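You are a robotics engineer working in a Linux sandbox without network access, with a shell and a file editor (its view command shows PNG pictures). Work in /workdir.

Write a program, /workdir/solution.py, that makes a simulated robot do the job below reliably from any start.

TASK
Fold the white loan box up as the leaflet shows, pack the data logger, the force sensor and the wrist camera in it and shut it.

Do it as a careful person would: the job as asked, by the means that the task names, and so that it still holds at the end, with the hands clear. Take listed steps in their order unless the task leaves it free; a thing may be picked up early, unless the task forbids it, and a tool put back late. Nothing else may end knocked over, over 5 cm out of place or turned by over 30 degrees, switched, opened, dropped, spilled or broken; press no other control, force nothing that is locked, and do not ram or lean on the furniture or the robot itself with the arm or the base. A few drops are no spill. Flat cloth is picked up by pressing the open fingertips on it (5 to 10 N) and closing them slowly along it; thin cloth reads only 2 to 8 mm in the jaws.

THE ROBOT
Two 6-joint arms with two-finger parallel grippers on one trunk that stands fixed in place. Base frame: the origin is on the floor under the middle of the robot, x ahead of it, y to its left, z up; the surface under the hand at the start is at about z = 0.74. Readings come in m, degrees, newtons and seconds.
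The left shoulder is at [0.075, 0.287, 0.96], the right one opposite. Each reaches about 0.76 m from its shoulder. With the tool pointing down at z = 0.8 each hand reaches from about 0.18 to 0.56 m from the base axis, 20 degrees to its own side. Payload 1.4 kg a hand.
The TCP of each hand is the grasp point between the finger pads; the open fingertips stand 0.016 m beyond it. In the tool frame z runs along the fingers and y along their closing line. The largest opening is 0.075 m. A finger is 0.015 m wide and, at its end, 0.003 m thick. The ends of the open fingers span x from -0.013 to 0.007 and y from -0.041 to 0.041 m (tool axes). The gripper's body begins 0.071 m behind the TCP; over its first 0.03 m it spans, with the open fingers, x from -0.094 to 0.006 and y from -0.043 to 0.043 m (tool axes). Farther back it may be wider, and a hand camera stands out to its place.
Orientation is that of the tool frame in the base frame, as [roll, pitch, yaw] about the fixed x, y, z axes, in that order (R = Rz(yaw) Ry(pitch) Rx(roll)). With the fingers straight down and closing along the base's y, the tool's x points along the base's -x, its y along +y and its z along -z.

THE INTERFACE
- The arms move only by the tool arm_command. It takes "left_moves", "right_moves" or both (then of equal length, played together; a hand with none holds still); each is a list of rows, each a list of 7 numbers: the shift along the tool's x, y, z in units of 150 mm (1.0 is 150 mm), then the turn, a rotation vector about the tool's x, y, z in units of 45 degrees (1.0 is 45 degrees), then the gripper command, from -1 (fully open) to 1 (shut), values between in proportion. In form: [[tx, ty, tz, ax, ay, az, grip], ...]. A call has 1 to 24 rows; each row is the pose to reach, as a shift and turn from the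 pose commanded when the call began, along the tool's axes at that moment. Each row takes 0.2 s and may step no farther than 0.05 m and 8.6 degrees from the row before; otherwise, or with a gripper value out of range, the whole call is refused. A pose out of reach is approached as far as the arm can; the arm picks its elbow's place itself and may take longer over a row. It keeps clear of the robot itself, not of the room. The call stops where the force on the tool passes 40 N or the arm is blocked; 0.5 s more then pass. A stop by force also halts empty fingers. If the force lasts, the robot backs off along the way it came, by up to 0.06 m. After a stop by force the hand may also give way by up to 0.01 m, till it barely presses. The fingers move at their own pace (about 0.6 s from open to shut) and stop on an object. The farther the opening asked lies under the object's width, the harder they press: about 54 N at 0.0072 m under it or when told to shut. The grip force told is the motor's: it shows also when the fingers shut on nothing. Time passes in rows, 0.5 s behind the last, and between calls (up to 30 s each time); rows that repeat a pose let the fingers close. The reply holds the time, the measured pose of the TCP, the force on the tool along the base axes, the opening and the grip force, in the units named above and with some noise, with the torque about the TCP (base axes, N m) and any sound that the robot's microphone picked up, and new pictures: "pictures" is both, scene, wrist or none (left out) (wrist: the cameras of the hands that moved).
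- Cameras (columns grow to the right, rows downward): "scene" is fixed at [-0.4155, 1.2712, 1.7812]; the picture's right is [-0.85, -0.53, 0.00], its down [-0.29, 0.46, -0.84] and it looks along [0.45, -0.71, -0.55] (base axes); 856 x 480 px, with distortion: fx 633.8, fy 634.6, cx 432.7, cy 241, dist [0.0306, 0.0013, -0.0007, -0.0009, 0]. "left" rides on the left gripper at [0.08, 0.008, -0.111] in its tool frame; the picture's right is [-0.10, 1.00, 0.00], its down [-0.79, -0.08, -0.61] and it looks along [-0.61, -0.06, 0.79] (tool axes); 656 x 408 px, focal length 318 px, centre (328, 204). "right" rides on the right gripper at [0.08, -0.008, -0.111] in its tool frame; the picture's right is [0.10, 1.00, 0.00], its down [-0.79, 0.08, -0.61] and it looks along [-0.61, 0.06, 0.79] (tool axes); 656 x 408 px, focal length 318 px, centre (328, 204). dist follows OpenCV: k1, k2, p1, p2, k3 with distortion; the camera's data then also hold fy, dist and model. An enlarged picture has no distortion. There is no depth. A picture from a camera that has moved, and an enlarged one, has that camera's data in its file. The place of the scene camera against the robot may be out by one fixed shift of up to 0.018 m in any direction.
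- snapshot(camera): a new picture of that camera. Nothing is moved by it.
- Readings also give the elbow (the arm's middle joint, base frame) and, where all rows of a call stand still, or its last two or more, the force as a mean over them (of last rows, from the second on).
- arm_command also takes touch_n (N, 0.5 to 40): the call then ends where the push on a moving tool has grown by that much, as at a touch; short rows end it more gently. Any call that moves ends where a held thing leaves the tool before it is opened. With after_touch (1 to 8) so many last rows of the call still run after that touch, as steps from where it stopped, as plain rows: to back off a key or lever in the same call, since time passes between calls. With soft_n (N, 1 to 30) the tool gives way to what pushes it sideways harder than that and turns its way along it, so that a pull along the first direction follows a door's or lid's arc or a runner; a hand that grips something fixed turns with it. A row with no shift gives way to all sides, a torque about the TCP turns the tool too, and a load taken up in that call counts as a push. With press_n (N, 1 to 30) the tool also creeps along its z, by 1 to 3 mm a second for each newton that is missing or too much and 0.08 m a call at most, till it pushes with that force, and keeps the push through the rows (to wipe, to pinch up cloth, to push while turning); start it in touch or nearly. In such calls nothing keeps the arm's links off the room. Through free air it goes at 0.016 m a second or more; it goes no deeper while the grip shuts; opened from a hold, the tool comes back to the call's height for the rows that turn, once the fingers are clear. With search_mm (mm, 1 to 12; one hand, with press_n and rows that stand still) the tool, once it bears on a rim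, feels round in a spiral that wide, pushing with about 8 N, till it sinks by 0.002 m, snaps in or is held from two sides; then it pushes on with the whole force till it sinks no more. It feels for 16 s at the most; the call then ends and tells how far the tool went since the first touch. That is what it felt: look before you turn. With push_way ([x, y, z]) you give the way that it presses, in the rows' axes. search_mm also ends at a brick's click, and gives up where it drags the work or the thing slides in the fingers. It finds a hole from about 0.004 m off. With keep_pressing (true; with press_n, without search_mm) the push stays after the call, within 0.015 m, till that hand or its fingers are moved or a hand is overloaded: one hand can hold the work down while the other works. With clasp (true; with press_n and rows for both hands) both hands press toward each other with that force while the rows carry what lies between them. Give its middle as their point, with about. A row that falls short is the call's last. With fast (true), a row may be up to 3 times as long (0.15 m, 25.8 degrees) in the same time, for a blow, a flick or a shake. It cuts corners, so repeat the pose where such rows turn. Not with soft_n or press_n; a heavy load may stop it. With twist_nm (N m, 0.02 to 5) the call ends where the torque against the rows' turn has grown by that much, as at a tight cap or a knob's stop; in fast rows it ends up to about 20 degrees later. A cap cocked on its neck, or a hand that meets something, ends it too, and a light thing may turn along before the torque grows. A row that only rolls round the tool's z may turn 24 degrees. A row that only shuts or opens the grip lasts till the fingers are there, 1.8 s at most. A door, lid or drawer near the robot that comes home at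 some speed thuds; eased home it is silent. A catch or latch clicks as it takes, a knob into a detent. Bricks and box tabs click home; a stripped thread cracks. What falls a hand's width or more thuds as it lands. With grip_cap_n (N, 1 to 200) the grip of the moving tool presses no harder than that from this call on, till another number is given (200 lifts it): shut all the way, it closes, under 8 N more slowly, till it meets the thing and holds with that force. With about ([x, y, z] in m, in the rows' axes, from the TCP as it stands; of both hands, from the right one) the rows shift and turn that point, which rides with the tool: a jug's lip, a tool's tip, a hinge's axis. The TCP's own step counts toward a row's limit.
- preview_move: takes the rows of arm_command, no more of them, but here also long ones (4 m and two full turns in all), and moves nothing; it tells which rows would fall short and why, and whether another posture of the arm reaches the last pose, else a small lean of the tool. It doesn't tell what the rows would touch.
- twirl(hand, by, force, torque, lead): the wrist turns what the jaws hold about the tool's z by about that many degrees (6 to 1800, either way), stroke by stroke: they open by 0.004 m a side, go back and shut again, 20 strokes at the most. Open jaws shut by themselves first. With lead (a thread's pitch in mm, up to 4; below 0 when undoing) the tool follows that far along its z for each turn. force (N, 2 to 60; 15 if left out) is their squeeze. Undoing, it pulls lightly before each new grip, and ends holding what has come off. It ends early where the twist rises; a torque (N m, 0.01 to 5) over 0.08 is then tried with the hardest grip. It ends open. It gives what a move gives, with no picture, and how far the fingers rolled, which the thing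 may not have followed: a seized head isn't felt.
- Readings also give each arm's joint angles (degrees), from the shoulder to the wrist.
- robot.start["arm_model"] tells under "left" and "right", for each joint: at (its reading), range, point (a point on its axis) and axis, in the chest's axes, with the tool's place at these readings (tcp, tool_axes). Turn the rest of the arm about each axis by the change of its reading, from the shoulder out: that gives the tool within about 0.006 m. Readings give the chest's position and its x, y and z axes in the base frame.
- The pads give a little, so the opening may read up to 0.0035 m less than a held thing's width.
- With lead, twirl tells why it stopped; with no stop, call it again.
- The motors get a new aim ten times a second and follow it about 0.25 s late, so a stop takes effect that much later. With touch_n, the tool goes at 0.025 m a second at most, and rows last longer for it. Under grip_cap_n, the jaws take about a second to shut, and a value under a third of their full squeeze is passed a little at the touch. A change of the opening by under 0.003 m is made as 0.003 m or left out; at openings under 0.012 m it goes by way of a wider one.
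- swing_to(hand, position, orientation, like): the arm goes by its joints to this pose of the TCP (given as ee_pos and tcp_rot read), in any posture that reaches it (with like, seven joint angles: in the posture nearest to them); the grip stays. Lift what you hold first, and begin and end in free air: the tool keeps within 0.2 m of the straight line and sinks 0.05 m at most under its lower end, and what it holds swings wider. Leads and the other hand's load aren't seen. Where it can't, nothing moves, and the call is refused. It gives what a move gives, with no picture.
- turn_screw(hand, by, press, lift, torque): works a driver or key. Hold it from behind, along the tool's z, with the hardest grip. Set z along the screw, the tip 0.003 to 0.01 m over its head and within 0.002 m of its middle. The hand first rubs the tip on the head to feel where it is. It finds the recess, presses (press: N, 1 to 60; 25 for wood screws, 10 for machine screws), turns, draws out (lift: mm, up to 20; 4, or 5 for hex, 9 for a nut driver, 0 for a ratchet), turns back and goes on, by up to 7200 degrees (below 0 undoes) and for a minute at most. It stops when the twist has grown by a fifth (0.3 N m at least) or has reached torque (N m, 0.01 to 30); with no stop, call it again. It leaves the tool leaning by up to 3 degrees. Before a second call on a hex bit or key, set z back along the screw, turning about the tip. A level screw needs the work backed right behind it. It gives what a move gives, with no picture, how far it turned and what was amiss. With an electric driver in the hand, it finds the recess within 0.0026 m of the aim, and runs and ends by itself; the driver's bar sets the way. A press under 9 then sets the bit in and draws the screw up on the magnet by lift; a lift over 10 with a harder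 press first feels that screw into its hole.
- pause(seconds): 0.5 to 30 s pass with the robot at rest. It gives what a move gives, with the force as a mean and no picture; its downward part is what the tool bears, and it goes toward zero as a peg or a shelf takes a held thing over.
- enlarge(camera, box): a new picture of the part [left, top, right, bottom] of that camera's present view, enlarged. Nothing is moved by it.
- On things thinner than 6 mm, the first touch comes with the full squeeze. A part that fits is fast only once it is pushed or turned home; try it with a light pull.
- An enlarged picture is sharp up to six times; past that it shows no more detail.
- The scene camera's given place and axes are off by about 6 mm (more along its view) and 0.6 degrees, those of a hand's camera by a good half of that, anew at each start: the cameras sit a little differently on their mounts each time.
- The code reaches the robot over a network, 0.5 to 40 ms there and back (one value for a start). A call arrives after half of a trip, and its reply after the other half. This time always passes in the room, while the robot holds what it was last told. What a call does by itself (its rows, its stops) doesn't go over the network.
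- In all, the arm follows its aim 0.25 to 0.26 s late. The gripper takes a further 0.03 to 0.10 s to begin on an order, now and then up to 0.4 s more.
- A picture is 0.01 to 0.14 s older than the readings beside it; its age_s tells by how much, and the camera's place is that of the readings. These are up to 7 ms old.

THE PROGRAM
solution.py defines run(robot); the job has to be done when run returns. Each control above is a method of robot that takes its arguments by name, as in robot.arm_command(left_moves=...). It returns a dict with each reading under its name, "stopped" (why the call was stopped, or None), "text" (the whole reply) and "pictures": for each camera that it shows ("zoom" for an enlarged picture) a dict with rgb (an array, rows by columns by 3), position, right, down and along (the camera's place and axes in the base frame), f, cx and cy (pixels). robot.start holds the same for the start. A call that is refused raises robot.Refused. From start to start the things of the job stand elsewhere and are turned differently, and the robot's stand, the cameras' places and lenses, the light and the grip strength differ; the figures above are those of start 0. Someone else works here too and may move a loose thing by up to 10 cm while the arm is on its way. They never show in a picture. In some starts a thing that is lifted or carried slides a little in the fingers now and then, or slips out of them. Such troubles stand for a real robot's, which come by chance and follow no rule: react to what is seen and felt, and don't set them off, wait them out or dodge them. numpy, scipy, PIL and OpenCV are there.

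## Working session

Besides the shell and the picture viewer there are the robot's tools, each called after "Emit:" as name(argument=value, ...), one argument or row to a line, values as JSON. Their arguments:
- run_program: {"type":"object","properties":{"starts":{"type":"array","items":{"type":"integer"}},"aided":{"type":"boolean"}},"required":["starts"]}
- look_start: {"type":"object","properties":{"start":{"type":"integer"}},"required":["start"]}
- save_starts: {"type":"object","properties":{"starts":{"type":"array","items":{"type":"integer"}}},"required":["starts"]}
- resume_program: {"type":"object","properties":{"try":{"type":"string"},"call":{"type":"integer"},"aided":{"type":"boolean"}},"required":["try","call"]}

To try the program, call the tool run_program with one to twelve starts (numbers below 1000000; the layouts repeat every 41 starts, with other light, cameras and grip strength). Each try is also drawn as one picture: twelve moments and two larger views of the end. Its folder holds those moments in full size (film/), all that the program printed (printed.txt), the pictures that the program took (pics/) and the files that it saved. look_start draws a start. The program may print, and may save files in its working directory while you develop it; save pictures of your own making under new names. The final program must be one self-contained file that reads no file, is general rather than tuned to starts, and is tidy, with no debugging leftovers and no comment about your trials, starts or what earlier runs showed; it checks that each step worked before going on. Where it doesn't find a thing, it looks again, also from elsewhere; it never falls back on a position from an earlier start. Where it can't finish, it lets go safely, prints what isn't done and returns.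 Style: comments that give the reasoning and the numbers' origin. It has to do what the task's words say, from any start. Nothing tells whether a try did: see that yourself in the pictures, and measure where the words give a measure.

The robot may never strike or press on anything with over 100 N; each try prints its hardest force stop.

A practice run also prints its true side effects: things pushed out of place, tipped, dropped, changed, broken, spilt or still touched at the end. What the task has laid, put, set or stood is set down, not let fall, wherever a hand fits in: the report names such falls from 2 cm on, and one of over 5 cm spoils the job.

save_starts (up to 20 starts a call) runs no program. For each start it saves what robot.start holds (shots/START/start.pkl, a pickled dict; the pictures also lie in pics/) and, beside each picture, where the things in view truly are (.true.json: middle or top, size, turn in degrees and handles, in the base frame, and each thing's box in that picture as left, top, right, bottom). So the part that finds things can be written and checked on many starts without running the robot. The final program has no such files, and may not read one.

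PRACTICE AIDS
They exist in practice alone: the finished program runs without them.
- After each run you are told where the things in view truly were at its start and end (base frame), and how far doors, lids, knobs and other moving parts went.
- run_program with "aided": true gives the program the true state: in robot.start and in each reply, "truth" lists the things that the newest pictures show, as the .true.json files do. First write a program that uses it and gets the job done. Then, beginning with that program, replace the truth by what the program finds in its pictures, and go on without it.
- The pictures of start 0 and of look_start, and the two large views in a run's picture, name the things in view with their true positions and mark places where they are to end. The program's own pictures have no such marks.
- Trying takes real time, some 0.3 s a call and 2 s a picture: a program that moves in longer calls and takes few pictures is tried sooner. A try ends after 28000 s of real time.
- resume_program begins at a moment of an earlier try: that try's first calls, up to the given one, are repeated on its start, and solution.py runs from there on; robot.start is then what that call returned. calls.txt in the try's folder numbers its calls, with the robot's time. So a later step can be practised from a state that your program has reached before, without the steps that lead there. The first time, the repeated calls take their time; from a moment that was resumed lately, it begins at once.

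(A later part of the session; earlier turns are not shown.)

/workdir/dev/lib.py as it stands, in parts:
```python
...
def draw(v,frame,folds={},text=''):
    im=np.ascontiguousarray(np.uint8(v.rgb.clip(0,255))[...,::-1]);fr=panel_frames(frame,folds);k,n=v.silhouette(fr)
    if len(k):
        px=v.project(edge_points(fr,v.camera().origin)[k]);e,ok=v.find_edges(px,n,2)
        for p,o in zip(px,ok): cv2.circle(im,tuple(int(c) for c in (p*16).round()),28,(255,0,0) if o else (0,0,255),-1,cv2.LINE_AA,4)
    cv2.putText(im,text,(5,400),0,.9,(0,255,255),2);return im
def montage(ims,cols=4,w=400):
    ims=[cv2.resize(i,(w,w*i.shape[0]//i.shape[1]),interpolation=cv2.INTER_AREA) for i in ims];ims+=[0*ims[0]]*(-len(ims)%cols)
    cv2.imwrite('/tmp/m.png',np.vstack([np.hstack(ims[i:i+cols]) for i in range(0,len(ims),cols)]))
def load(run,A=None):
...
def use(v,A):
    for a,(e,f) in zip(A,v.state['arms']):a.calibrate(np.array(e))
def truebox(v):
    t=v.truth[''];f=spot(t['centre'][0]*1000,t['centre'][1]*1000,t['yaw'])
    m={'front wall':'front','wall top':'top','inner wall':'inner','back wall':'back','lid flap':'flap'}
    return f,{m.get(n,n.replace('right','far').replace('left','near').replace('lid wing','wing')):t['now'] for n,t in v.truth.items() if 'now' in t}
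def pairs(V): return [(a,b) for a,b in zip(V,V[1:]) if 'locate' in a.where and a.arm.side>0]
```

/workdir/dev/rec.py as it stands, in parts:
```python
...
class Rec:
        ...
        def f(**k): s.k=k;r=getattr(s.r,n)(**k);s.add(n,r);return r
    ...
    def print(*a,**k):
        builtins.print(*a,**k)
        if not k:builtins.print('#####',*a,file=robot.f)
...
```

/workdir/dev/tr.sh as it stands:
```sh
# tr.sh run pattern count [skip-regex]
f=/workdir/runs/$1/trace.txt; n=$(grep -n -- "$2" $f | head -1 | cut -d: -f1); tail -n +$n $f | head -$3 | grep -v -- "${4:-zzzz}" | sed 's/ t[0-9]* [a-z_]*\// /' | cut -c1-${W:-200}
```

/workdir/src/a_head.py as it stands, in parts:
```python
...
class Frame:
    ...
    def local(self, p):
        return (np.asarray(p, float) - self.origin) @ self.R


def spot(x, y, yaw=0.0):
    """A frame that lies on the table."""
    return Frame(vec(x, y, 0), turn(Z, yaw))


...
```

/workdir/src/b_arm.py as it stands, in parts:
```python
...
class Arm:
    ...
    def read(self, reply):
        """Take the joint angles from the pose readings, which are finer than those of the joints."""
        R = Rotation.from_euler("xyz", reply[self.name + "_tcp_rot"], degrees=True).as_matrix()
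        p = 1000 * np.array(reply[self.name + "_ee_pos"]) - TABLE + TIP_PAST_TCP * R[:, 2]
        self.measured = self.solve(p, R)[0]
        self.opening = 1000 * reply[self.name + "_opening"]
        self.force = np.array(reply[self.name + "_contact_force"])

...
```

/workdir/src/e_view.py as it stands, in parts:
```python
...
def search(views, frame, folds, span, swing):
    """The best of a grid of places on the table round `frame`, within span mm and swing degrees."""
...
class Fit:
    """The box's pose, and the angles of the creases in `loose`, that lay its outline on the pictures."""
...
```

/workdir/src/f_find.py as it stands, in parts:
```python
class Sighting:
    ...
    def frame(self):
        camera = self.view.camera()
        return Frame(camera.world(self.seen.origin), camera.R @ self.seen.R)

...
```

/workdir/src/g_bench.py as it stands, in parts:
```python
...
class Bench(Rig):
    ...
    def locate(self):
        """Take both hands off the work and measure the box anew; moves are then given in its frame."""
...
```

Emit:
run_program(
  starts=[23,7,4],
  aided=true,
)

```text
start 23: the program ran to its end; ended at 794 s after 478 calls; force stops 0; side effects: none; picture: runs/065_start23/film.png
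truly, at the start (base frame, m): white loan box middle [0.402, 0.118, 0.741], turned 7.0 degrees; data logger middle [0.292, -0.13, 0.75], turned -66.0 degrees; white loan box inside top [0.402, 0.12, 0.743], turned 7.0 degrees; force sensor middle [0.478, -0.267, 0.75], turned 37.0 degrees; wrist camera middle [0.465, -0.187, 0.75], turned -157.0 degrees; white loan box inner wall middle [0.421, -0.042, 0.741], turned to 0.0 degrees (shut 90.0, open 0.0); white loan box left side middle [0.292, 0.105, 0.741], turned to 0.0 degrees (shut 90.0, open 0.0); white loan box wall top middle [0.418, -0.015, 0.741], turned to -0.0 degrees (shut 90.0, open 0.0); white loan box left front ear middle [0.304, -0.001, 0.741], turned to -0.0 degrees (shut 90.0, open 0.0); white loan box left back ear middle [0.28, 0.21, 0.741], turned to 0.0 degrees (shut 90.0, open 0.0); white loan box front wall middle [0.415, 0.013, 0.741], turned to -0.0 degrees (shut 90.0, open 0.0); white loan box back wall middle [0.39, 0.224, 0.741], turned to -0.0 degrees (shut 90.0, open 0.0); white loan box left lid wing middle [0.278, 0.315, 0.741], turned to 0.0 degrees (shut 90.0, open 0.0); white loan box right front ear middle [0.525, 0.024, 0.741], turned to -0.0 degrees (shut 90.0, open 0.0); white loan box lid middle [0.378, 0.324, 0.741], turned to 0.0 degrees (shut 90.0, open 0.0); white loan box right side middle [0.513, 0.131, 0.741], turned to 0.0 degrees (shut 90.0, open 0.0)
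truly, at the end (base frame, m): white loan box middle [0.379, 0.018, 0.741], turned 1.0 degrees; data logger middle [0.298, -0.318, 0.75], turned -179.0 degrees; white loan box inside top [0.379, 0.02, 0.743], turned 1.0 degrees; force sensor middle [0.345, -0.397, 0.75], turned 16.0 degrees; wrist camera middle [0.395, -0.317, 0.75], turned -179.0 degrees; white loan box lid flap middle [0.375, 0.211, 0.921], turned to 58.9 degrees (shut 90.0, open 0.0); white loan box lid middle [0.376, 0.177, 0.839], turned to 11.9 degrees (shut 90.0, open 0.0); white loan box left lid wing middle [0.293, 0.162, 0.852], turned to 86.2 degrees (shut 90.0, open 0.0); white loan box wall top middle [0.381, -0.061, 0.791], turned to 82.2 degrees (shut 90.0, open 0.0); white loan box right lid wing middle [0.459, 0.165, 0.852], turned to 85.5 degrees (shut 90.0, open 0.0); white loan box front wall middle [0.381, -0.064, 0.766], turned to 89.5 degrees (shut 90.0, open 0.0); white loan box inner wall middle [0.381, -0.057, 0.767], turned to 96.9 degrees (shut 90.0, open 0.0); white loan box back wall middle [0.377, 0.117, 0.759], turned to 44.2 degrees (shut 90.0, open 0.0); white loan box left back ear middle [0.318, 0.097, 0.766], turned to 85.5 degrees (shut 90.0, open 0.0); white loan box left side middle [0.292, 0.016, 0.766], turned to 89.0 degrees (shut 90.0, open 0.0); white loan box right back ear middle [0.437, 0.1, 0.766], turned to 85.5 degrees (shut 90.0, open 0.0)
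truly, parts that move: white loan box inner wall turns from 90 (shut) to 0 (open) degrees: 0 at the start, 0 to 108.7 on the way, 96.9 at the end; white loan box left side turns from 90 (shut) to 0 (open) degrees: 0 at the start, 0 to 138.5 on the way, 89 at the end; white loan box wall top turns from 90 (shut) to 0 (open) degrees: -0 at the start, -0 to 93.2 on the way, 82.2 at the end; white loan box left front ear turns from 90 (shut) to 0 (open) degrees: -0 at the start, -5.7 to 145.7 on the way, 89.6 at the end; white loan box left back ear turns from 90 (shut) to 0 (open) degrees: 0 at the start, -5.9 to 144.6 on the way, 85.5 at the end; white loan box front wall turns from 90 (shut) to 0 (open) degrees: -0 at the start, -2.6 to 90.6 on the way, 89.5 at the end; white loan box back wall turns from 90 (shut) to 0 (open) degrees: -0 at the start, -7 to 90.5 on the way, 44.2 at the end; white loan box left lid wing turns from 90 (shut) to 0 (open) degrees: 0 at the start, 0 to 146.4 on the way, 86.2 at the end
Could not make room: the force sensor is not in the jaws, which read 0.0 mm
Could not pack the instruments: the box is not seen in the shape that it should have
Could not pack the instruments: the box is not seen in the shape that it should have
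Could not pack the instruments: the box is not seen in the shape that it should have
Could not pack the instruments: the box is not seen in the shape that it should have
Not done: pack the instruments, shut the box

start 7: the program ran to its end; ended at 628 s after 397 calls; force stops 0; side effects: none; picture: runs/065_start7/film.png
truly, at the start (base frame, m): white loan box middle [0.417, 0.23, 0.741], turned 22.0 degrees; data logger middle [0.548, -0.026, 0.75], turned -18.0 degrees; white loan box inside top [0.416, 0.231, 0.743], turned 22.0 degrees; force sensor middle [0.464, -0.225, 0.75], turned -74.0 degrees; wrist camera middle [0.409, -0.051, 0.75], turned 137.0 degrees; white loan box left side middle [0.314, 0.188, 0.741], turned to 0.0 degrees (shut 90.0, open 0.0); white loan box left back ear middle [0.274, 0.286, 0.741], turned to 0.0 degrees (shut 90.0, open 0.0); white loan box left front ear middle [0.355, 0.088, 0.741], turned to -0.0 degrees (shut 90.0, open 0.0); white loan box back wall middle [0.377, 0.328, 0.741], turned to -0.0 degrees (shut 90.0, open 0.0); white loan box front wall middle [0.457, 0.131, 0.741], turned to -0.0 degrees (shut 90.0, open 0.0); white loan box wall top middle [0.468, 0.105, 0.741], turned to -0.0 degrees (shut 90.0, open 0.0); white loan box inner wall middle [0.478, 0.08, 0.741], turned to -0.0 degrees (shut 90.0, open 0.0); white loan box right side middle [0.52, 0.272, 0.741], turned to -0.0 degrees (shut 90.0, open 0.0); white loan box left lid wing middle [0.244, 0.387, 0.741], turned to 0.0 degrees (shut 90.0, open 0.0); white loan box lid middle [0.339, 0.422, 0.741], turned to -0.0 degrees (shut 90.0, open 0.0); white loan box right back ear middle [0.48, 0.37, 0.741], turned to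 0.0 degrees (shut 90.0, open 0.0)
truly, at the end (base frame, m): white loan box middle [0.378, 0.108, 0.742], turned 0.0 degrees; data logger middle [0.517, -0.321, 0.75], turned 0.0 degrees; white loan box inside top [0.378, 0.11, 0.743], turned 0.0 degrees; force sensor middle [0.322, -0.32, 0.75], turned -84.0 degrees; wrist camera middle [0.419, -0.322, 0.75], turned 90.0 degrees; white loan box lid flap middle [0.376, 0.412, 0.742], turned to 0.1 degrees (shut 90.0, open 0.0); white loan box left lid wing middle [0.276, 0.318, 0.742], turned to 1.3 degrees (shut 90.0, open 0.0); white loan box lid middle [0.376, 0.316, 0.741], turned to 0.2 degrees (shut 90.0, open 0.0); white loan box right lid wing middle [0.477, 0.32, 0.742], turned to 1.3 degrees (shut 90.0, open 0.0); white loan box left back ear middle [0.315, 0.188, 0.77], turned to 84.8 degrees (shut 90.0, open 0.0); white loan box back wall middle [0.377, 0.215, 0.742], turned to -0.2 degrees (shut 90.0, open 0.0); white loan box right back ear middle [0.44, 0.19, 0.769], turned to 84.6 degrees (shut 90.0, open 0.0); white loan box inner wall middle [0.379, -0.013, 0.783], turned to 47.7 degrees (shut 90.0, open 0.0); white loan box wall top middle [0.379, -0.022, 0.758], turned to 51.4 degrees (shut 90.0, open 0.0); white loan box left side middle [0.288, 0.108, 0.766], turned to 81.8 degrees (shut 90.0, open 0.0); white loan box left front ear middle [0.317, 0.023, 0.77], turned to 77.5 degrees (shut 90.0, open 0.0)
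truly, parts that move: white loan box left side turns from 90 (shut) to 0 (open) degrees: 0 at the start, -0.1 to 138.3 on the way, 81.8 at the end; white loan box left back ear turns from 90 (shut) to 0 (open) degrees: 0 at the start, -5.6 to 144.9 on the way, 84.8 at the end; white loan box left front ear turns from 90 (shut) to 0 (open) degrees: -0 at the start, -5.4 to 144.6 on the way, 77.5 at the end; white loan box back wall turns from 90 (shut) to 0 (open) degrees: -0 at the start, -5.5 to 12 on the way, -0.2 at the end; white loan box front wall turns from 90 (shut) to 0 (open) degrees: -0 at the start, -2.8 to 90.6 on the way, 16.2 at the end; white loan box wall top turns from 90 (shut) to 0 (open) degrees: -0 at the start, -0 to 98.1 on the way, 51.4 at the end; white loan box inner wall turns from 90 (shut) to 0 (open) degrees: -0 at the start, -0 to 89.5 on the way, 47.7 at the end; white loan box right side turns from 90 (shut) to 0 (open) degrees: -0 at the start, -0 to 139.9 on the way, 82.6 at the end
Could not seat its tabs: the box is not seen in the shape that it should have
Could not seat its tabs: the box is not seen in the shape that it should have
Could not seat its tabs: the box is not seen in the shape that it should have
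Could not seat its tabs: the box is not seen in the shape that it should have
Not done: seat its tabs, fold the wings, fold the flap, stand the back wall up, pack the instruments, shut the box

start 4: the program ran to its end; ended at 562 s after 358 calls; force stops 0; side effects: none; picture: runs/065_start4/film.png
truly, at the start (base frame, m): white loan box middle [0.369, 0.035, 0.741], turned 4.0 degrees; data logger middle [0.492, -0.329, 0.75], turned -32.0 degrees; white loan box inside top [0.369, 0.036, 0.743], turned 4.0 degrees; force sensor middle [0.393, -0.226, 0.75], turned -33.0 degrees; wrist camera middle [0.626, -0.217, 0.75], turned 170.0 degrees; white loan box back wall middle [0.362, 0.141, 0.741], turned to -0.0 degrees (shut 90.0, open 0.0); white loan box left side middle [0.258, 0.028, 0.741], turned to 0.0 degrees (shut 90.0, open 0.0); white loan box left back ear middle [0.252, 0.133, 0.741], turned to 0.0 degrees (shut 90.0, open 0.0); white loan box front wall middle [0.376, -0.071, 0.741], turned to -0.0 degrees (shut 90.0, open 0.0); white loan box right side middle [0.48, 0.042, 0.741], turned to 0.0 degrees (shut 90.0, open 0.0); white loan box left front ear middle [0.265, -0.079, 0.741], turned to -0.0 degrees (shut 90.0, open 0.0); white loan box right back ear middle [0.473, 0.147, 0.741], turned to 0.0 degrees (shut 90.0, open 0.0); white loan box lid middle [0.356, 0.242, 0.741], turned to 0.0 degrees (shut 90.0, open 0.0); white loan box wall top middle [0.377, -0.099, 0.741], turned to -0.0 degrees (shut 90.0, open 0.0); white loan box left lid wing middle [0.255, 0.238, 0.741], turned to 0.0 degrees (shut 90.0, open 0.0); white loan box inner wall middle [0.379, -0.127, 0.741], turned to 0.0 degrees (shut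 90.0, open 0.0)
truly, at the end (base frame, m): white loan box middle [0.386, 0.191, 0.742], turned 0.0 degrees; data logger middle [0.492, -0.329, 0.75], turned -32.0 degrees; white loan box inside top [0.386, 0.192, 0.743], turned 0.0 degrees; force sensor middle [0.299, -0.317, 0.75], turned -45.0 degrees; wrist camera middle [0.395, -0.314, 0.75], turned -178.0 degrees; white loan box left lid wing middle [0.286, 0.401, 0.742], turned to 1.3 degrees (shut 90.0, open 0.0); white loan box lid middle [0.387, 0.398, 0.741], turned to 0.0 degrees (shut 90.0, open 0.0); white loan box left back ear middle [0.323, 0.272, 0.77], turned to 84.6 degrees (shut 90.0, open 0.0); white loan box lid flap middle [0.387, 0.494, 0.742], turned to 0.3 degrees (shut 90.0, open 0.0); white loan box back wall middle [0.387, 0.297, 0.742], turned to -0.0 degrees (shut 90.0, open 0.0); white loan box right back ear middle [0.449, 0.271, 0.769], turned to 84.8 degrees (shut 90.0, open 0.0); white loan box right lid wing middle [0.488, 0.401, 0.742], turned to 1.2 degrees (shut 90.0, open 0.0); white loan box left side middle [0.296, 0.191, 0.766], turned to 81.4 degrees (shut 90.0, open 0.0); white loan box right side middle [0.476, 0.191, 0.766], turned to 82.2 degrees (shut 90.0, open 0.0); white loan box left front ear middle [0.325, 0.11, 0.77], turned to 85.5 degrees (shut 90.0, open 0.0); white loan box right front ear middle [0.447, 0.11, 0.77], turned to 84.5 degrees (shut 90.0, open 0.0)
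truly, parts that move: white loan box back wall turns from 90 (shut) to 0 (open) degrees: -0 at the start, -3.1 to 11.3 on the way, -0 at the end; white loan box left side turns from 90 (shut) to 0 (open) degrees: 0 at the start, 0 to 139.2 on the way, 81.4 at the end; white loan box left back ear turns from 90 (shut) to 0 (open) degrees: 0 at the start, -6.8 to 144.4 on the way, 84.6 at the end; white loan box front wall turns from 90 (shut) to 0 (open) degrees: -0 at the start, -2.9 to 91.6 on the way, 44.2 at the end; white loan box right side turns from 90 (shut) to 0 (open) degrees: 0 at the start, -0.1 to 139.4 on the way, 82.2 at the end; white loan box left front ear turns from 90 (shut) to 0 (open) degrees: -0 at the start, -6.7 to 145.8 on the way, 85.5 at the end; white loan box right back ear turns from 90 (shut) to 0 (open) degrees: 0 at the start, -7 to 144.7 on the way, 84.8 at the end; white loan box lid turns from 90 (shut) to 0 (open) degrees: 0 at the start, -0.5 to 11.6 on the way, 0 at the end
Could not seat its tabs: the box is not seen in the shape that it should have
Could not seat its tabs: the box is not seen in the shape that it should have
Could not seat its tabs: the box is not seen in the shape that it should have
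Could not seat its tabs: the box is not seen in the shape that it should have
Not done: seat its tabs, fold the wings, fold the flap, stand the back wall up, pack the instruments, shut the box
```

```bash
cd /workdir; for s in 23 7 4; do echo == $s; W=175 dev/tr.sh 065_start$s fold_front/grip 27 view | tail -n +5; done
```

```text
== 23
304 fold_front l[81 49 14] e[-4 1 -4] F[1 0 19] o1.9 |[0 5 4] 1/1 fw=8 iw=3 rs=89 wt=4
305 fold_front l[81 48 14] e[-4 0 -3] F[1 1 19] o2.2 r[2 -143 63] e[2 2 3] F[1 -1 -4] o0.0 |[0 5 5] 2/2 fw=37 iw=7 wt=8
306 fold_front l[81 47 14] e[-4 0 -4] F[1 3 18] o2.2 r[-4 -96 75] e[-4 4 5] F[-1 -2 1] o45.3 |[0 5 1] 1/0 fw=84 lfe=88 rfe=89
307 insist l[80 46 15] e[-4 -1 -3] F[1 5 16] o2.2 r[-5 -76 73] e[-5 7 5] F[-2 -3 4] o45.3 |[0 5 1] 1/0 fw=91 iw=13 lfe=92 wt=15
308 insist l[81 47 14] e[-4 0 -3] F[0 3 18] o2.2 r[-5 -64 60] e[-5 6 2] F[-1 -2 6] o45.6 |[0 5 1] 1/0 lfe=95 wt=39
309 insist l[81 47 14] e[-4 0 -3] F[-1 2 17] o2.2 r[-5 -61 47] e[-5 5 0] F[-1 -3 8] o45.6 |[0 5 1] 1/0 lfe=98 ls=84 wt=65
310 insist l[81 47 14] e[-4 0 -3] F[-3 2 18] o2.2 r[-4 -60 37] e[-4 7 0] F[-2 -6 8] o39.1 |[0 5 1] 1/0 iw=17 lfe=96 ls=90 wt=88
311 fold_front r[-3 -66 22] e[-3 6 5] F[-2 -4 9] o26.4 |[0 5 1] 1/0 iw=54 lfe=92 wt=93
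312 release l[82 47 16] e[-2 -1 -2] F[-1 1 6] o2.2 r[-1 -73 23] e[-1 5 6] F[1 1 2] o16.4 |[0 5 2] 1/0 iw=82 lfe=90 wt=83
313 release l[82 47 16] e[-2 0 -2] F[0 0 2] o40.0 |[1 7 2] 2/0 fw=89 iw=89 ls=88 wt=79
314 click_tabs l[-79 236 201] e[-1 -1 1] F[1 1 0] o75.0 |[3 9 2] 1/0 iw=109 wt=70
315 click_tabs r[6 -62 23] e[4 29 0] F[0 -4 8] o10.5 |[10 20 3] 2/1 iw=102 wt=78
316 release r[5 -63 26] e[3 28 3] F[0 -1 6] o10.5 |[9 20 4] 2/2
317 release r[6 -83 27] e[4 8 3] F[0 0 2] o24.5 |[8 5 2] 2/0
318 t549 work r[-1 -80 27] e[-4 -7 -2] F[2 2 -2] o49.6 |[9 3 2] 2/0
319 locate l[-80 236 201] e[-2 -1 1] F[1 -1 0] o75.0 r[-56 -265 202] e[0 -2 2] F[1 0 2] o74.7 |[9 3 2] 2/0
   fit 336 1.00 [379.  58.   0.] -2 fs=86 nfe=77
324 seat_front r[-6 -80 15] e[-6 -2 -3] F[0 0 1] o39.7 |[7 5 2] 1/0
325 click_tabs r[-4 -78 15] e[-4 0 -3] F[-1 0 4] o8.7 |[7 4 1] 1/0
326 click_tabs r[0 -62 16] e[5 35 1] F[-2 -3 8] o11.2 |[13 22 3] 2/1 iw=100 wt=80 HEARD click, click
327 release r[0 -62 20] e[4 34 5] F[-2 -1 6] o10.9 |[12 22 4] 1/2
328 release r[-2 -90 17] e[3 6 2] F[0 -1 1] o25.1 |[12 -2 2] 1/0
329 locate l[-82 239 200] e[-4 -1 0] F[1 0 1] o75.0 r[-59 -262 202] e[0 -2 2] F[1 0 0] o75.0 |[10 -4 2] 1/0
== 7
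309 fold_front l[85 48 17] e[-3 2 -4] F[0 -1 18] o2.0 |[4 3 5] -0/2 fw=8 iw=3 rs=92 wt=4
310 fold_front l[85 47 17] e[-3 1 -4] F[0 1 18] o2.0 r[0 -142 64] e[0 3 4] F[0 -1 -3] o0.0 |[4 3 5] -0/2 fw=38 iw=7 rfe=88 wt=8
311 fold_front l[85 47 17] e[-3 0 -4] F[1 3 18] o2.0 r[-4 -95 76] e[-4 5 5] F[-2 -3 1] o44.8 |[3 3 1] -0/0 fw=83 lfe=88 rs=90
312 insist l[85 45 17] e[-3 -1 -3] F[-1 4 17] o2.0 r[-7 -76 72] e[-7 7 4] F[-1 -3 2] o44.8 |[3 3 1] -0/0 fw=91 iw=12 lfe=92 rfe=90 wt=14
313 insist l[85 46 17] e[-3 0 -4] F[2 2 20] o2.0 r[-7 -63 60] e[-7 8 2] F[-1 -2 5] o45.2 |[4 3 1] -0/0 iw=14 lfe=95 wt=38
314 insist l[85 46 17] e[-3 0 -4] F[1 2 18] o2.0 r[-6 -60 48] e[-6 6 1] F[-2 -3 8] o45.2 |[4 3 1] -0/0 lfe=98 ls=84 wt=62
315 insist l[85 46 17] e[-3 0 -4] F[0 2 19] o2.0 r[-6 -60 35] e[-6 8 -2] F[-2 -4 6] o38.8 |[4 3 1] -0/0 iw=12 lfe=94 ls=90 wt=96
316 fold_front r[-5 -65 25] e[-5 7 8] F[-1 -3 9] o25.8 |[4 3 1] -0/0 iw=47 lfe=92 wt=98
317 release l[86 46 19] e[-1 0 -2] F[0 2 5] o2.0 r[-2 -73 25] e[-2 5 8] F[0 0 2] o17.2 |[4 3 1] -0/0 fw=89 iw=68 lfe=90 wt=93
318 release l[87 46 20] e[-1 0 -1] F[0 0 0] o40.0 |[5 4 2] 1/0 iw=71 wt=91
319 click_tabs l[-57 248 200] e[0 -1 0] F[1 0 0] o75.0 |[5 4 2] 1/0 iw=75 wt=88
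320 click_tabs r[4 -60 32] e[4 30 7] F[-2 -4 11] o16.8 |[11 14 6] 2/3 bw=3 fw=91 iw=82 lfe=92 rfe=92 wt=82
321 release r[3 -60 36] e[4 29 10] F[-1 -2 6] o16.4 |[11 14 7] 2/4 iw=84 wt=80
322 release r[4 -79 29] e[4 10 4] F[0 1 3] o25.2 |[11 -2 1] 2/0 bw=0 fw=88 iw=76 lfe=90 ls=88 rfe=90 rs=88 wt=82
323 t559 work r[-2 -75 31] e[-2 -4 0] F[2 0 -1] o49.2 |[8 -8 2] 2/0 fw=79 iw=90 lfe=88 rfe=88 wt=28
324 locate l[-60 247 199] e[-2 -1 -1] F[1 0 1] o75.0 r[-58 -252 203] e[0 -1 3] F[1 1 1] o75.0 |[9 10 2] 2/0 fw=51 iw=48 lfe=85 wt=43
   fit 159 0.91 [372.  64.   0.] 1 ns=79
329 seat_front r[-5 -87 20] e[-5 -9 2] F[0 0 3] o40.0 |[7 14 2] -0/1 fw=1 iw=64 lfe=78 ls=82 rfe=86 rs=83 wt=69
330 click_tabs r[0 -82 18] e[0 -4 0] F[-1 0 2] o6.2 |[13 48 2] -1/0 fw=7 iw=44 wt=47
331 click_tabs r[-1 -86 5] e[-1 13 -13] F[-1 -1 5] o6.4 |[13 48 2] -0/0 fw=0 iw=49 wt=57
332 release r[-3 -99 11] e[-4 1 -7] F[-2 -1 0] o6.2 |[8 35 2] -0/0 fw=6 wt=54
333 release r[-4 -101 14] e[-5 -1 -4] F[-1 -2 1] o25.2 |[7 39 2] -0/0 wt=52
334 locate l[-60 236 198] e[-3 -1 -2] F[2 0 0] o75.0 r[-68 -265 202] e[0 -2 2] F[1 1 1] o75.0 |[7 44 2] -1/0
== 4
278 fold_front l[88 55 27] e[1 9 8] F[0 7 22] o2.3 |[9 14 1] 1/0 fw=3 iw=3 rs=89
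279 fold_front l[88 54 28] e[1 8 8] F[0 6 24] o2.1 r[1 -140 66] e[1 5 6] F[0 -2 -3] o0.0 |[9 13 2] 1/0 fw=35 iw=8 wt=10
280 fold_front l[88 54 28] e[1 8 8] F[-1 6 24] o2.1 r[-3 -96 74] e[-3 4 4] F[-2 -2 2] o45.0 |[9 13 1] 1/0 fw=78 rfe=89 wt=8
281 insist l[88 53 28] e[1 6 8] F[-1 10 23] o2.1 r[-8 -80 63] e[-8 3 -5] F[-3 -3 2] o45.0 |[9 12 1] 1/0 fw=90 lfe=91
282 insist l[88 54 28] e[1 7 8] F[0 7 22] o2.1 r[-11 -88 41] e[-11 -18 -17] F[-2 -10 7] o45.0 |[9 12 1] 1/0 iw=1 rfe=95 wt=5
283 insist l[88 54 28] e[2 7 8] F[0 8 23] o2.1 r[-11 -88 43] e[-11 -22 -3] F[-3 -14 15] o44.8 |[9 12 1] 1/0 fw=92 lfe=100 rfe=117 wt=8
284 insist l[88 54 28] e[2 7 8] F[-1 7 24] o2.1 r[-9 -86 50] e[-9 -19 13] F[-2 -14 19] o37.6 |[9 12 1] 1/0 wt=12
285 insist l[88 54 28] e[2 7 8] F[-1 9 23] o2.1 r[-9 -86 49] e[-9 -19 12] F[-2 -13 22] o37.6 |[9 12 1] 1/0
286 insist l[88 54 28] e[2 7 8] F[-1 7 22] o2.1 r[-10 -87 49] e[-10 -19 12] F[-2 -12 24] o37.6 |[9 13 1] 1/0
287 fold_front r[-11 -92 20] e[-11 -20 3] F[-2 -9 12] o25.6 |[10 13 1] 1/0 iw=9 lfe=98 rfe=112 wt=16
288 release l[90 54 30] e[3 7 10] F[-2 5 11] o2.3 r[-5 -88 18] e[-5 -10 1] F[2 0 2] o7.2 |[10 13 1] 1/0 lfe=94 rfe=103 wt=13
289 release l[91 55 31] e[4 9 12] F[-1 1 0] o40.1 |[13 90 2] 1/0 fw=55 iw=1 lfe=86 rfe=85 rs=82 wt=3
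290 click_tabs l[-66 234 200] e[2 1 0] F[1 0 1] o75.0 |[13 90 2] 1/0
291 click_tabs r[-1 -92 2] e[-3 6 -16] F[-1 -3 3] o7.4 |[12 118 2] 1/0 fw=45
292 release r[-4 -102 6] e[-6 -5 -13] F[0 0 0] o7.4 |[12 118 2] 1/0
293 release r[-4 -104 7] e[-6 -6 -12] F[-1 -2 0] o25.5 |[11 122 2] 2/0
294 t506 work r[-2 -85 22] e[-4 -5 -2] F[2 3 0] o50.3 |[10 126 2] 2/0
295 locate l[-69 234 199] e[0 1 -1] F[1 -1 1] o75.0 r[-54 -267 200] e[1 -1 0] F[1 1 1] o75.0 |[10 126 2] 2/0
   fit 72 0.22 [384.  73.   0.] 3 ns=90 ffe=77 nfe=76
   fit 159 0.65 [383. 188.  -0.] -0 ns=79
300 locate l[-71 336 197] e[1 3 -3] F[-2 -1 -2] o75.0 r[-52 -369 199] e[0 -2 -1] F[-2 1 -1] o75.0 |[10 126 2] 2/0
   fit 28 0.08 [389.  84.  -0.] -8
   fit 183 0.75 [382. 187.  -0.] -0 fs=84 front=87
```

```bash
cd /workdir
cat > dev/t10.py <<'E'
exec(open('/workdir/dev/lib.py').read())
A,V=load(sys.argv[1]);ims=[]
for i in eval(sys.argv[2]):
    P=pairs(V)[i];use(P[0],A);st=P[0].state;fo=st['plain']['folds'];f,t=truebox(P[0]);t={k:t.get(k,fo[k]) for k in fo}
    for v in P:v.bare=st['plain']['near_edge']+15,st['plain']['leaflet']-15
    for g in(fo,t):
        F=Fit(P,search(P,spot(*st['box']),g,24,8)[1],g,loose=list(g));print(F.hits,F.agreement,f.local(F.frame.origin),{k:(round(v),round(t[k])) for k,v in F.folds.items()})
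    ims+=[draw(v,F.frame,F.folds) for v in P]
montage(ims,2,560)
E
rm -f /tmp/m.png; python3 dev/t10.py 065_start23 [-2,-1]; dev/tr.sh 065_start23 stand_back_wall/grip 22 view
```

```text
209 0.718213058419244 [-6.9 -3.3  0. ] {'far side': (88, 89), 'near side': (89, 89), 'far front ear': (88, 90), 'near front ear': (84, 90), 'far back ear': (80, 86), 'near back ear': (80, 86), 'front': (91, 90), 'top': (80, 82), 'inner': (100, 97), 'near wing': (86, 86), 'far wing': (89, 86), 'flap': (53, 59), 'back': (48, 44), 'lid': (14, 12)}
209 0.7157534246575342 [-7.  -3.3  0. ] {'far side': (88, 89), 'near side': (89, 89), 'far front ear': (89, 90), 'near front ear': (89, 90), 'far back ear': (86, 86), 'near back ear': (86, 86), 'front': (91, 90), 'top': (82, 82), 'inner': (97, 97), 'near wing': (86, 86), 'far wing': (88, 86), 'flap': (59, 59), 'back': (47, 44), 'lid': (14, 12)}
195 0.78 [-6.6 -5.   0.1] {'far side': (88, 89), 'near side': (87, 89), 'far front ear': (89, 90), 'near front ear': (86, 90), 'far back ear': (80, 86), 'near back ear': (80, 86), 'front': (93, 90), 'top': (80, 82), 'inner': (100, 97), 'near wing': (94, 86), 'far wing': (86, 86), 'flap': (53, 59), 'back': (49, 44), 'lid': (12, 12)}
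195 0.7471264367816092 [-6.6 -4.9  0.1] {'far side': (88, 89), 'near side': (87, 89), 'far front ear': (89, 90), 'near front ear': (86, 90), 'far back ear': (86, 86), 'near back ear': (86, 86), 'front': (93, 90), 'top': (82, 82), 'inner': (97, 97), 'near wing': (93, 86), 'far wing': (86, 86), 'flap': (59, 59), 'back': (47, 44), 'lid': (11, 12)}
400 grip r[-3 -79 18] e[-3 -1 0] F[0 0 0] o39.7 |[8 4 2] 2/0
401 grip r[-1 -77 18] e[-1 1 0] F[1 0 2] o8.7 |[8 3 2] 1/0
403 stand_back_wall l[-6 276 13] e F[0 2 -2] o0.0 r[-1 -81 20] e[-1 -4 -2] F[2 2 -2] o8.7 |[6 2 12] 1/7
404 stand_back_wall l[-5 256 13] e[-5 1 -2] F[0 2 -2] o0.0 |[7 -1 11] 1/7
405 stand_back_wall r[-1 -79 16] e[0 -2 -1] F[0 -1 9] o8.7 |[8 2 2] 1/0 l=6
406 lift_lid l[0 212 116] e[0 -1 1] F[-1 0 -2] o0.0 r[-1 -79 16] e[0 -1 -1] F[-3 -2 10] o8.7 |[8 2 3] 1/1 l=13
407 lift_lid l[-5 113 131] e[-5 -2 1] F[0 1 1] o9.9 r[-1 -78 16] e[0 -1 -1] F[-1 -2 9] o8.7 |[8 2 2] 1/0 l=10
408 lift_lid l[-2 70 66] e[-2 2 -2] F[1 3 2] o74.7 r[-1 -78 16] e[0 -1 -1] F[0 -3 10] o8.7 |[8 2 2] 1/0 bw=90 l=27 lbe=90 rbe=90
409 stand_back_wall |[8 2 2] 1/0
410 stand_back_wall l[6 254 93] e F[0 -1 2] o0.0 r[-1 -79 16] e[0 -2 -1] F[0 -1 9] o8.7 |[8 2 1] 1/0 l=12
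411 stand_back_wall l[5 322 91] e[5 3 -2] F[-1 -1 1] o0.0 |[8 2 1] 1/0 lbe=86 rbe=86
412 release r[-1 -79 18] e[0 -1 0] F[-1 -2 2] o8.7 |[8 2 2] 1/0
413 release r[-1 -79 18] e[0 -1 0] F[-3 -1 1] o39.7 |[8 2 1] 1/0 wt=82
414 t736 work r[2 -79 74] e[3 -1 -1] F[-1 0 -1] o39.7 |[8 2 1] 1/0
415 locate l[-60 282 200] e[0 -2 0] F[1 1 1] o75.0 r[-61 -217 199] e[1 -1 -1] F[1 0 1] o75.0 |[8 2 1] 1/0 bw=44
   fit 222 0.73 [372.  14.  -0.] 1 fs=87 back=48
   fit 222 0.73 [372.  14.  -0.] 1 fs=87 back=48
420 locate l[-60 386 198] e[0 2 -2] F[-2 -1 -1] o75.0 r[-65 -318 199] e[-2 -2 -1] F[-1 0 -1] o75.0 |[8 2 1] 1/0
   fit 186 0.77 [373.  14.   0.] 2 front=91 top=78 lid=13
   fit 186 0.77 [373.  14.   0.] 2 front=91 top=78 lid=13
##### Could not pack the instruments: the box is not seen in the shape that it should have
425 regain |[8 2 1] 1/0
```

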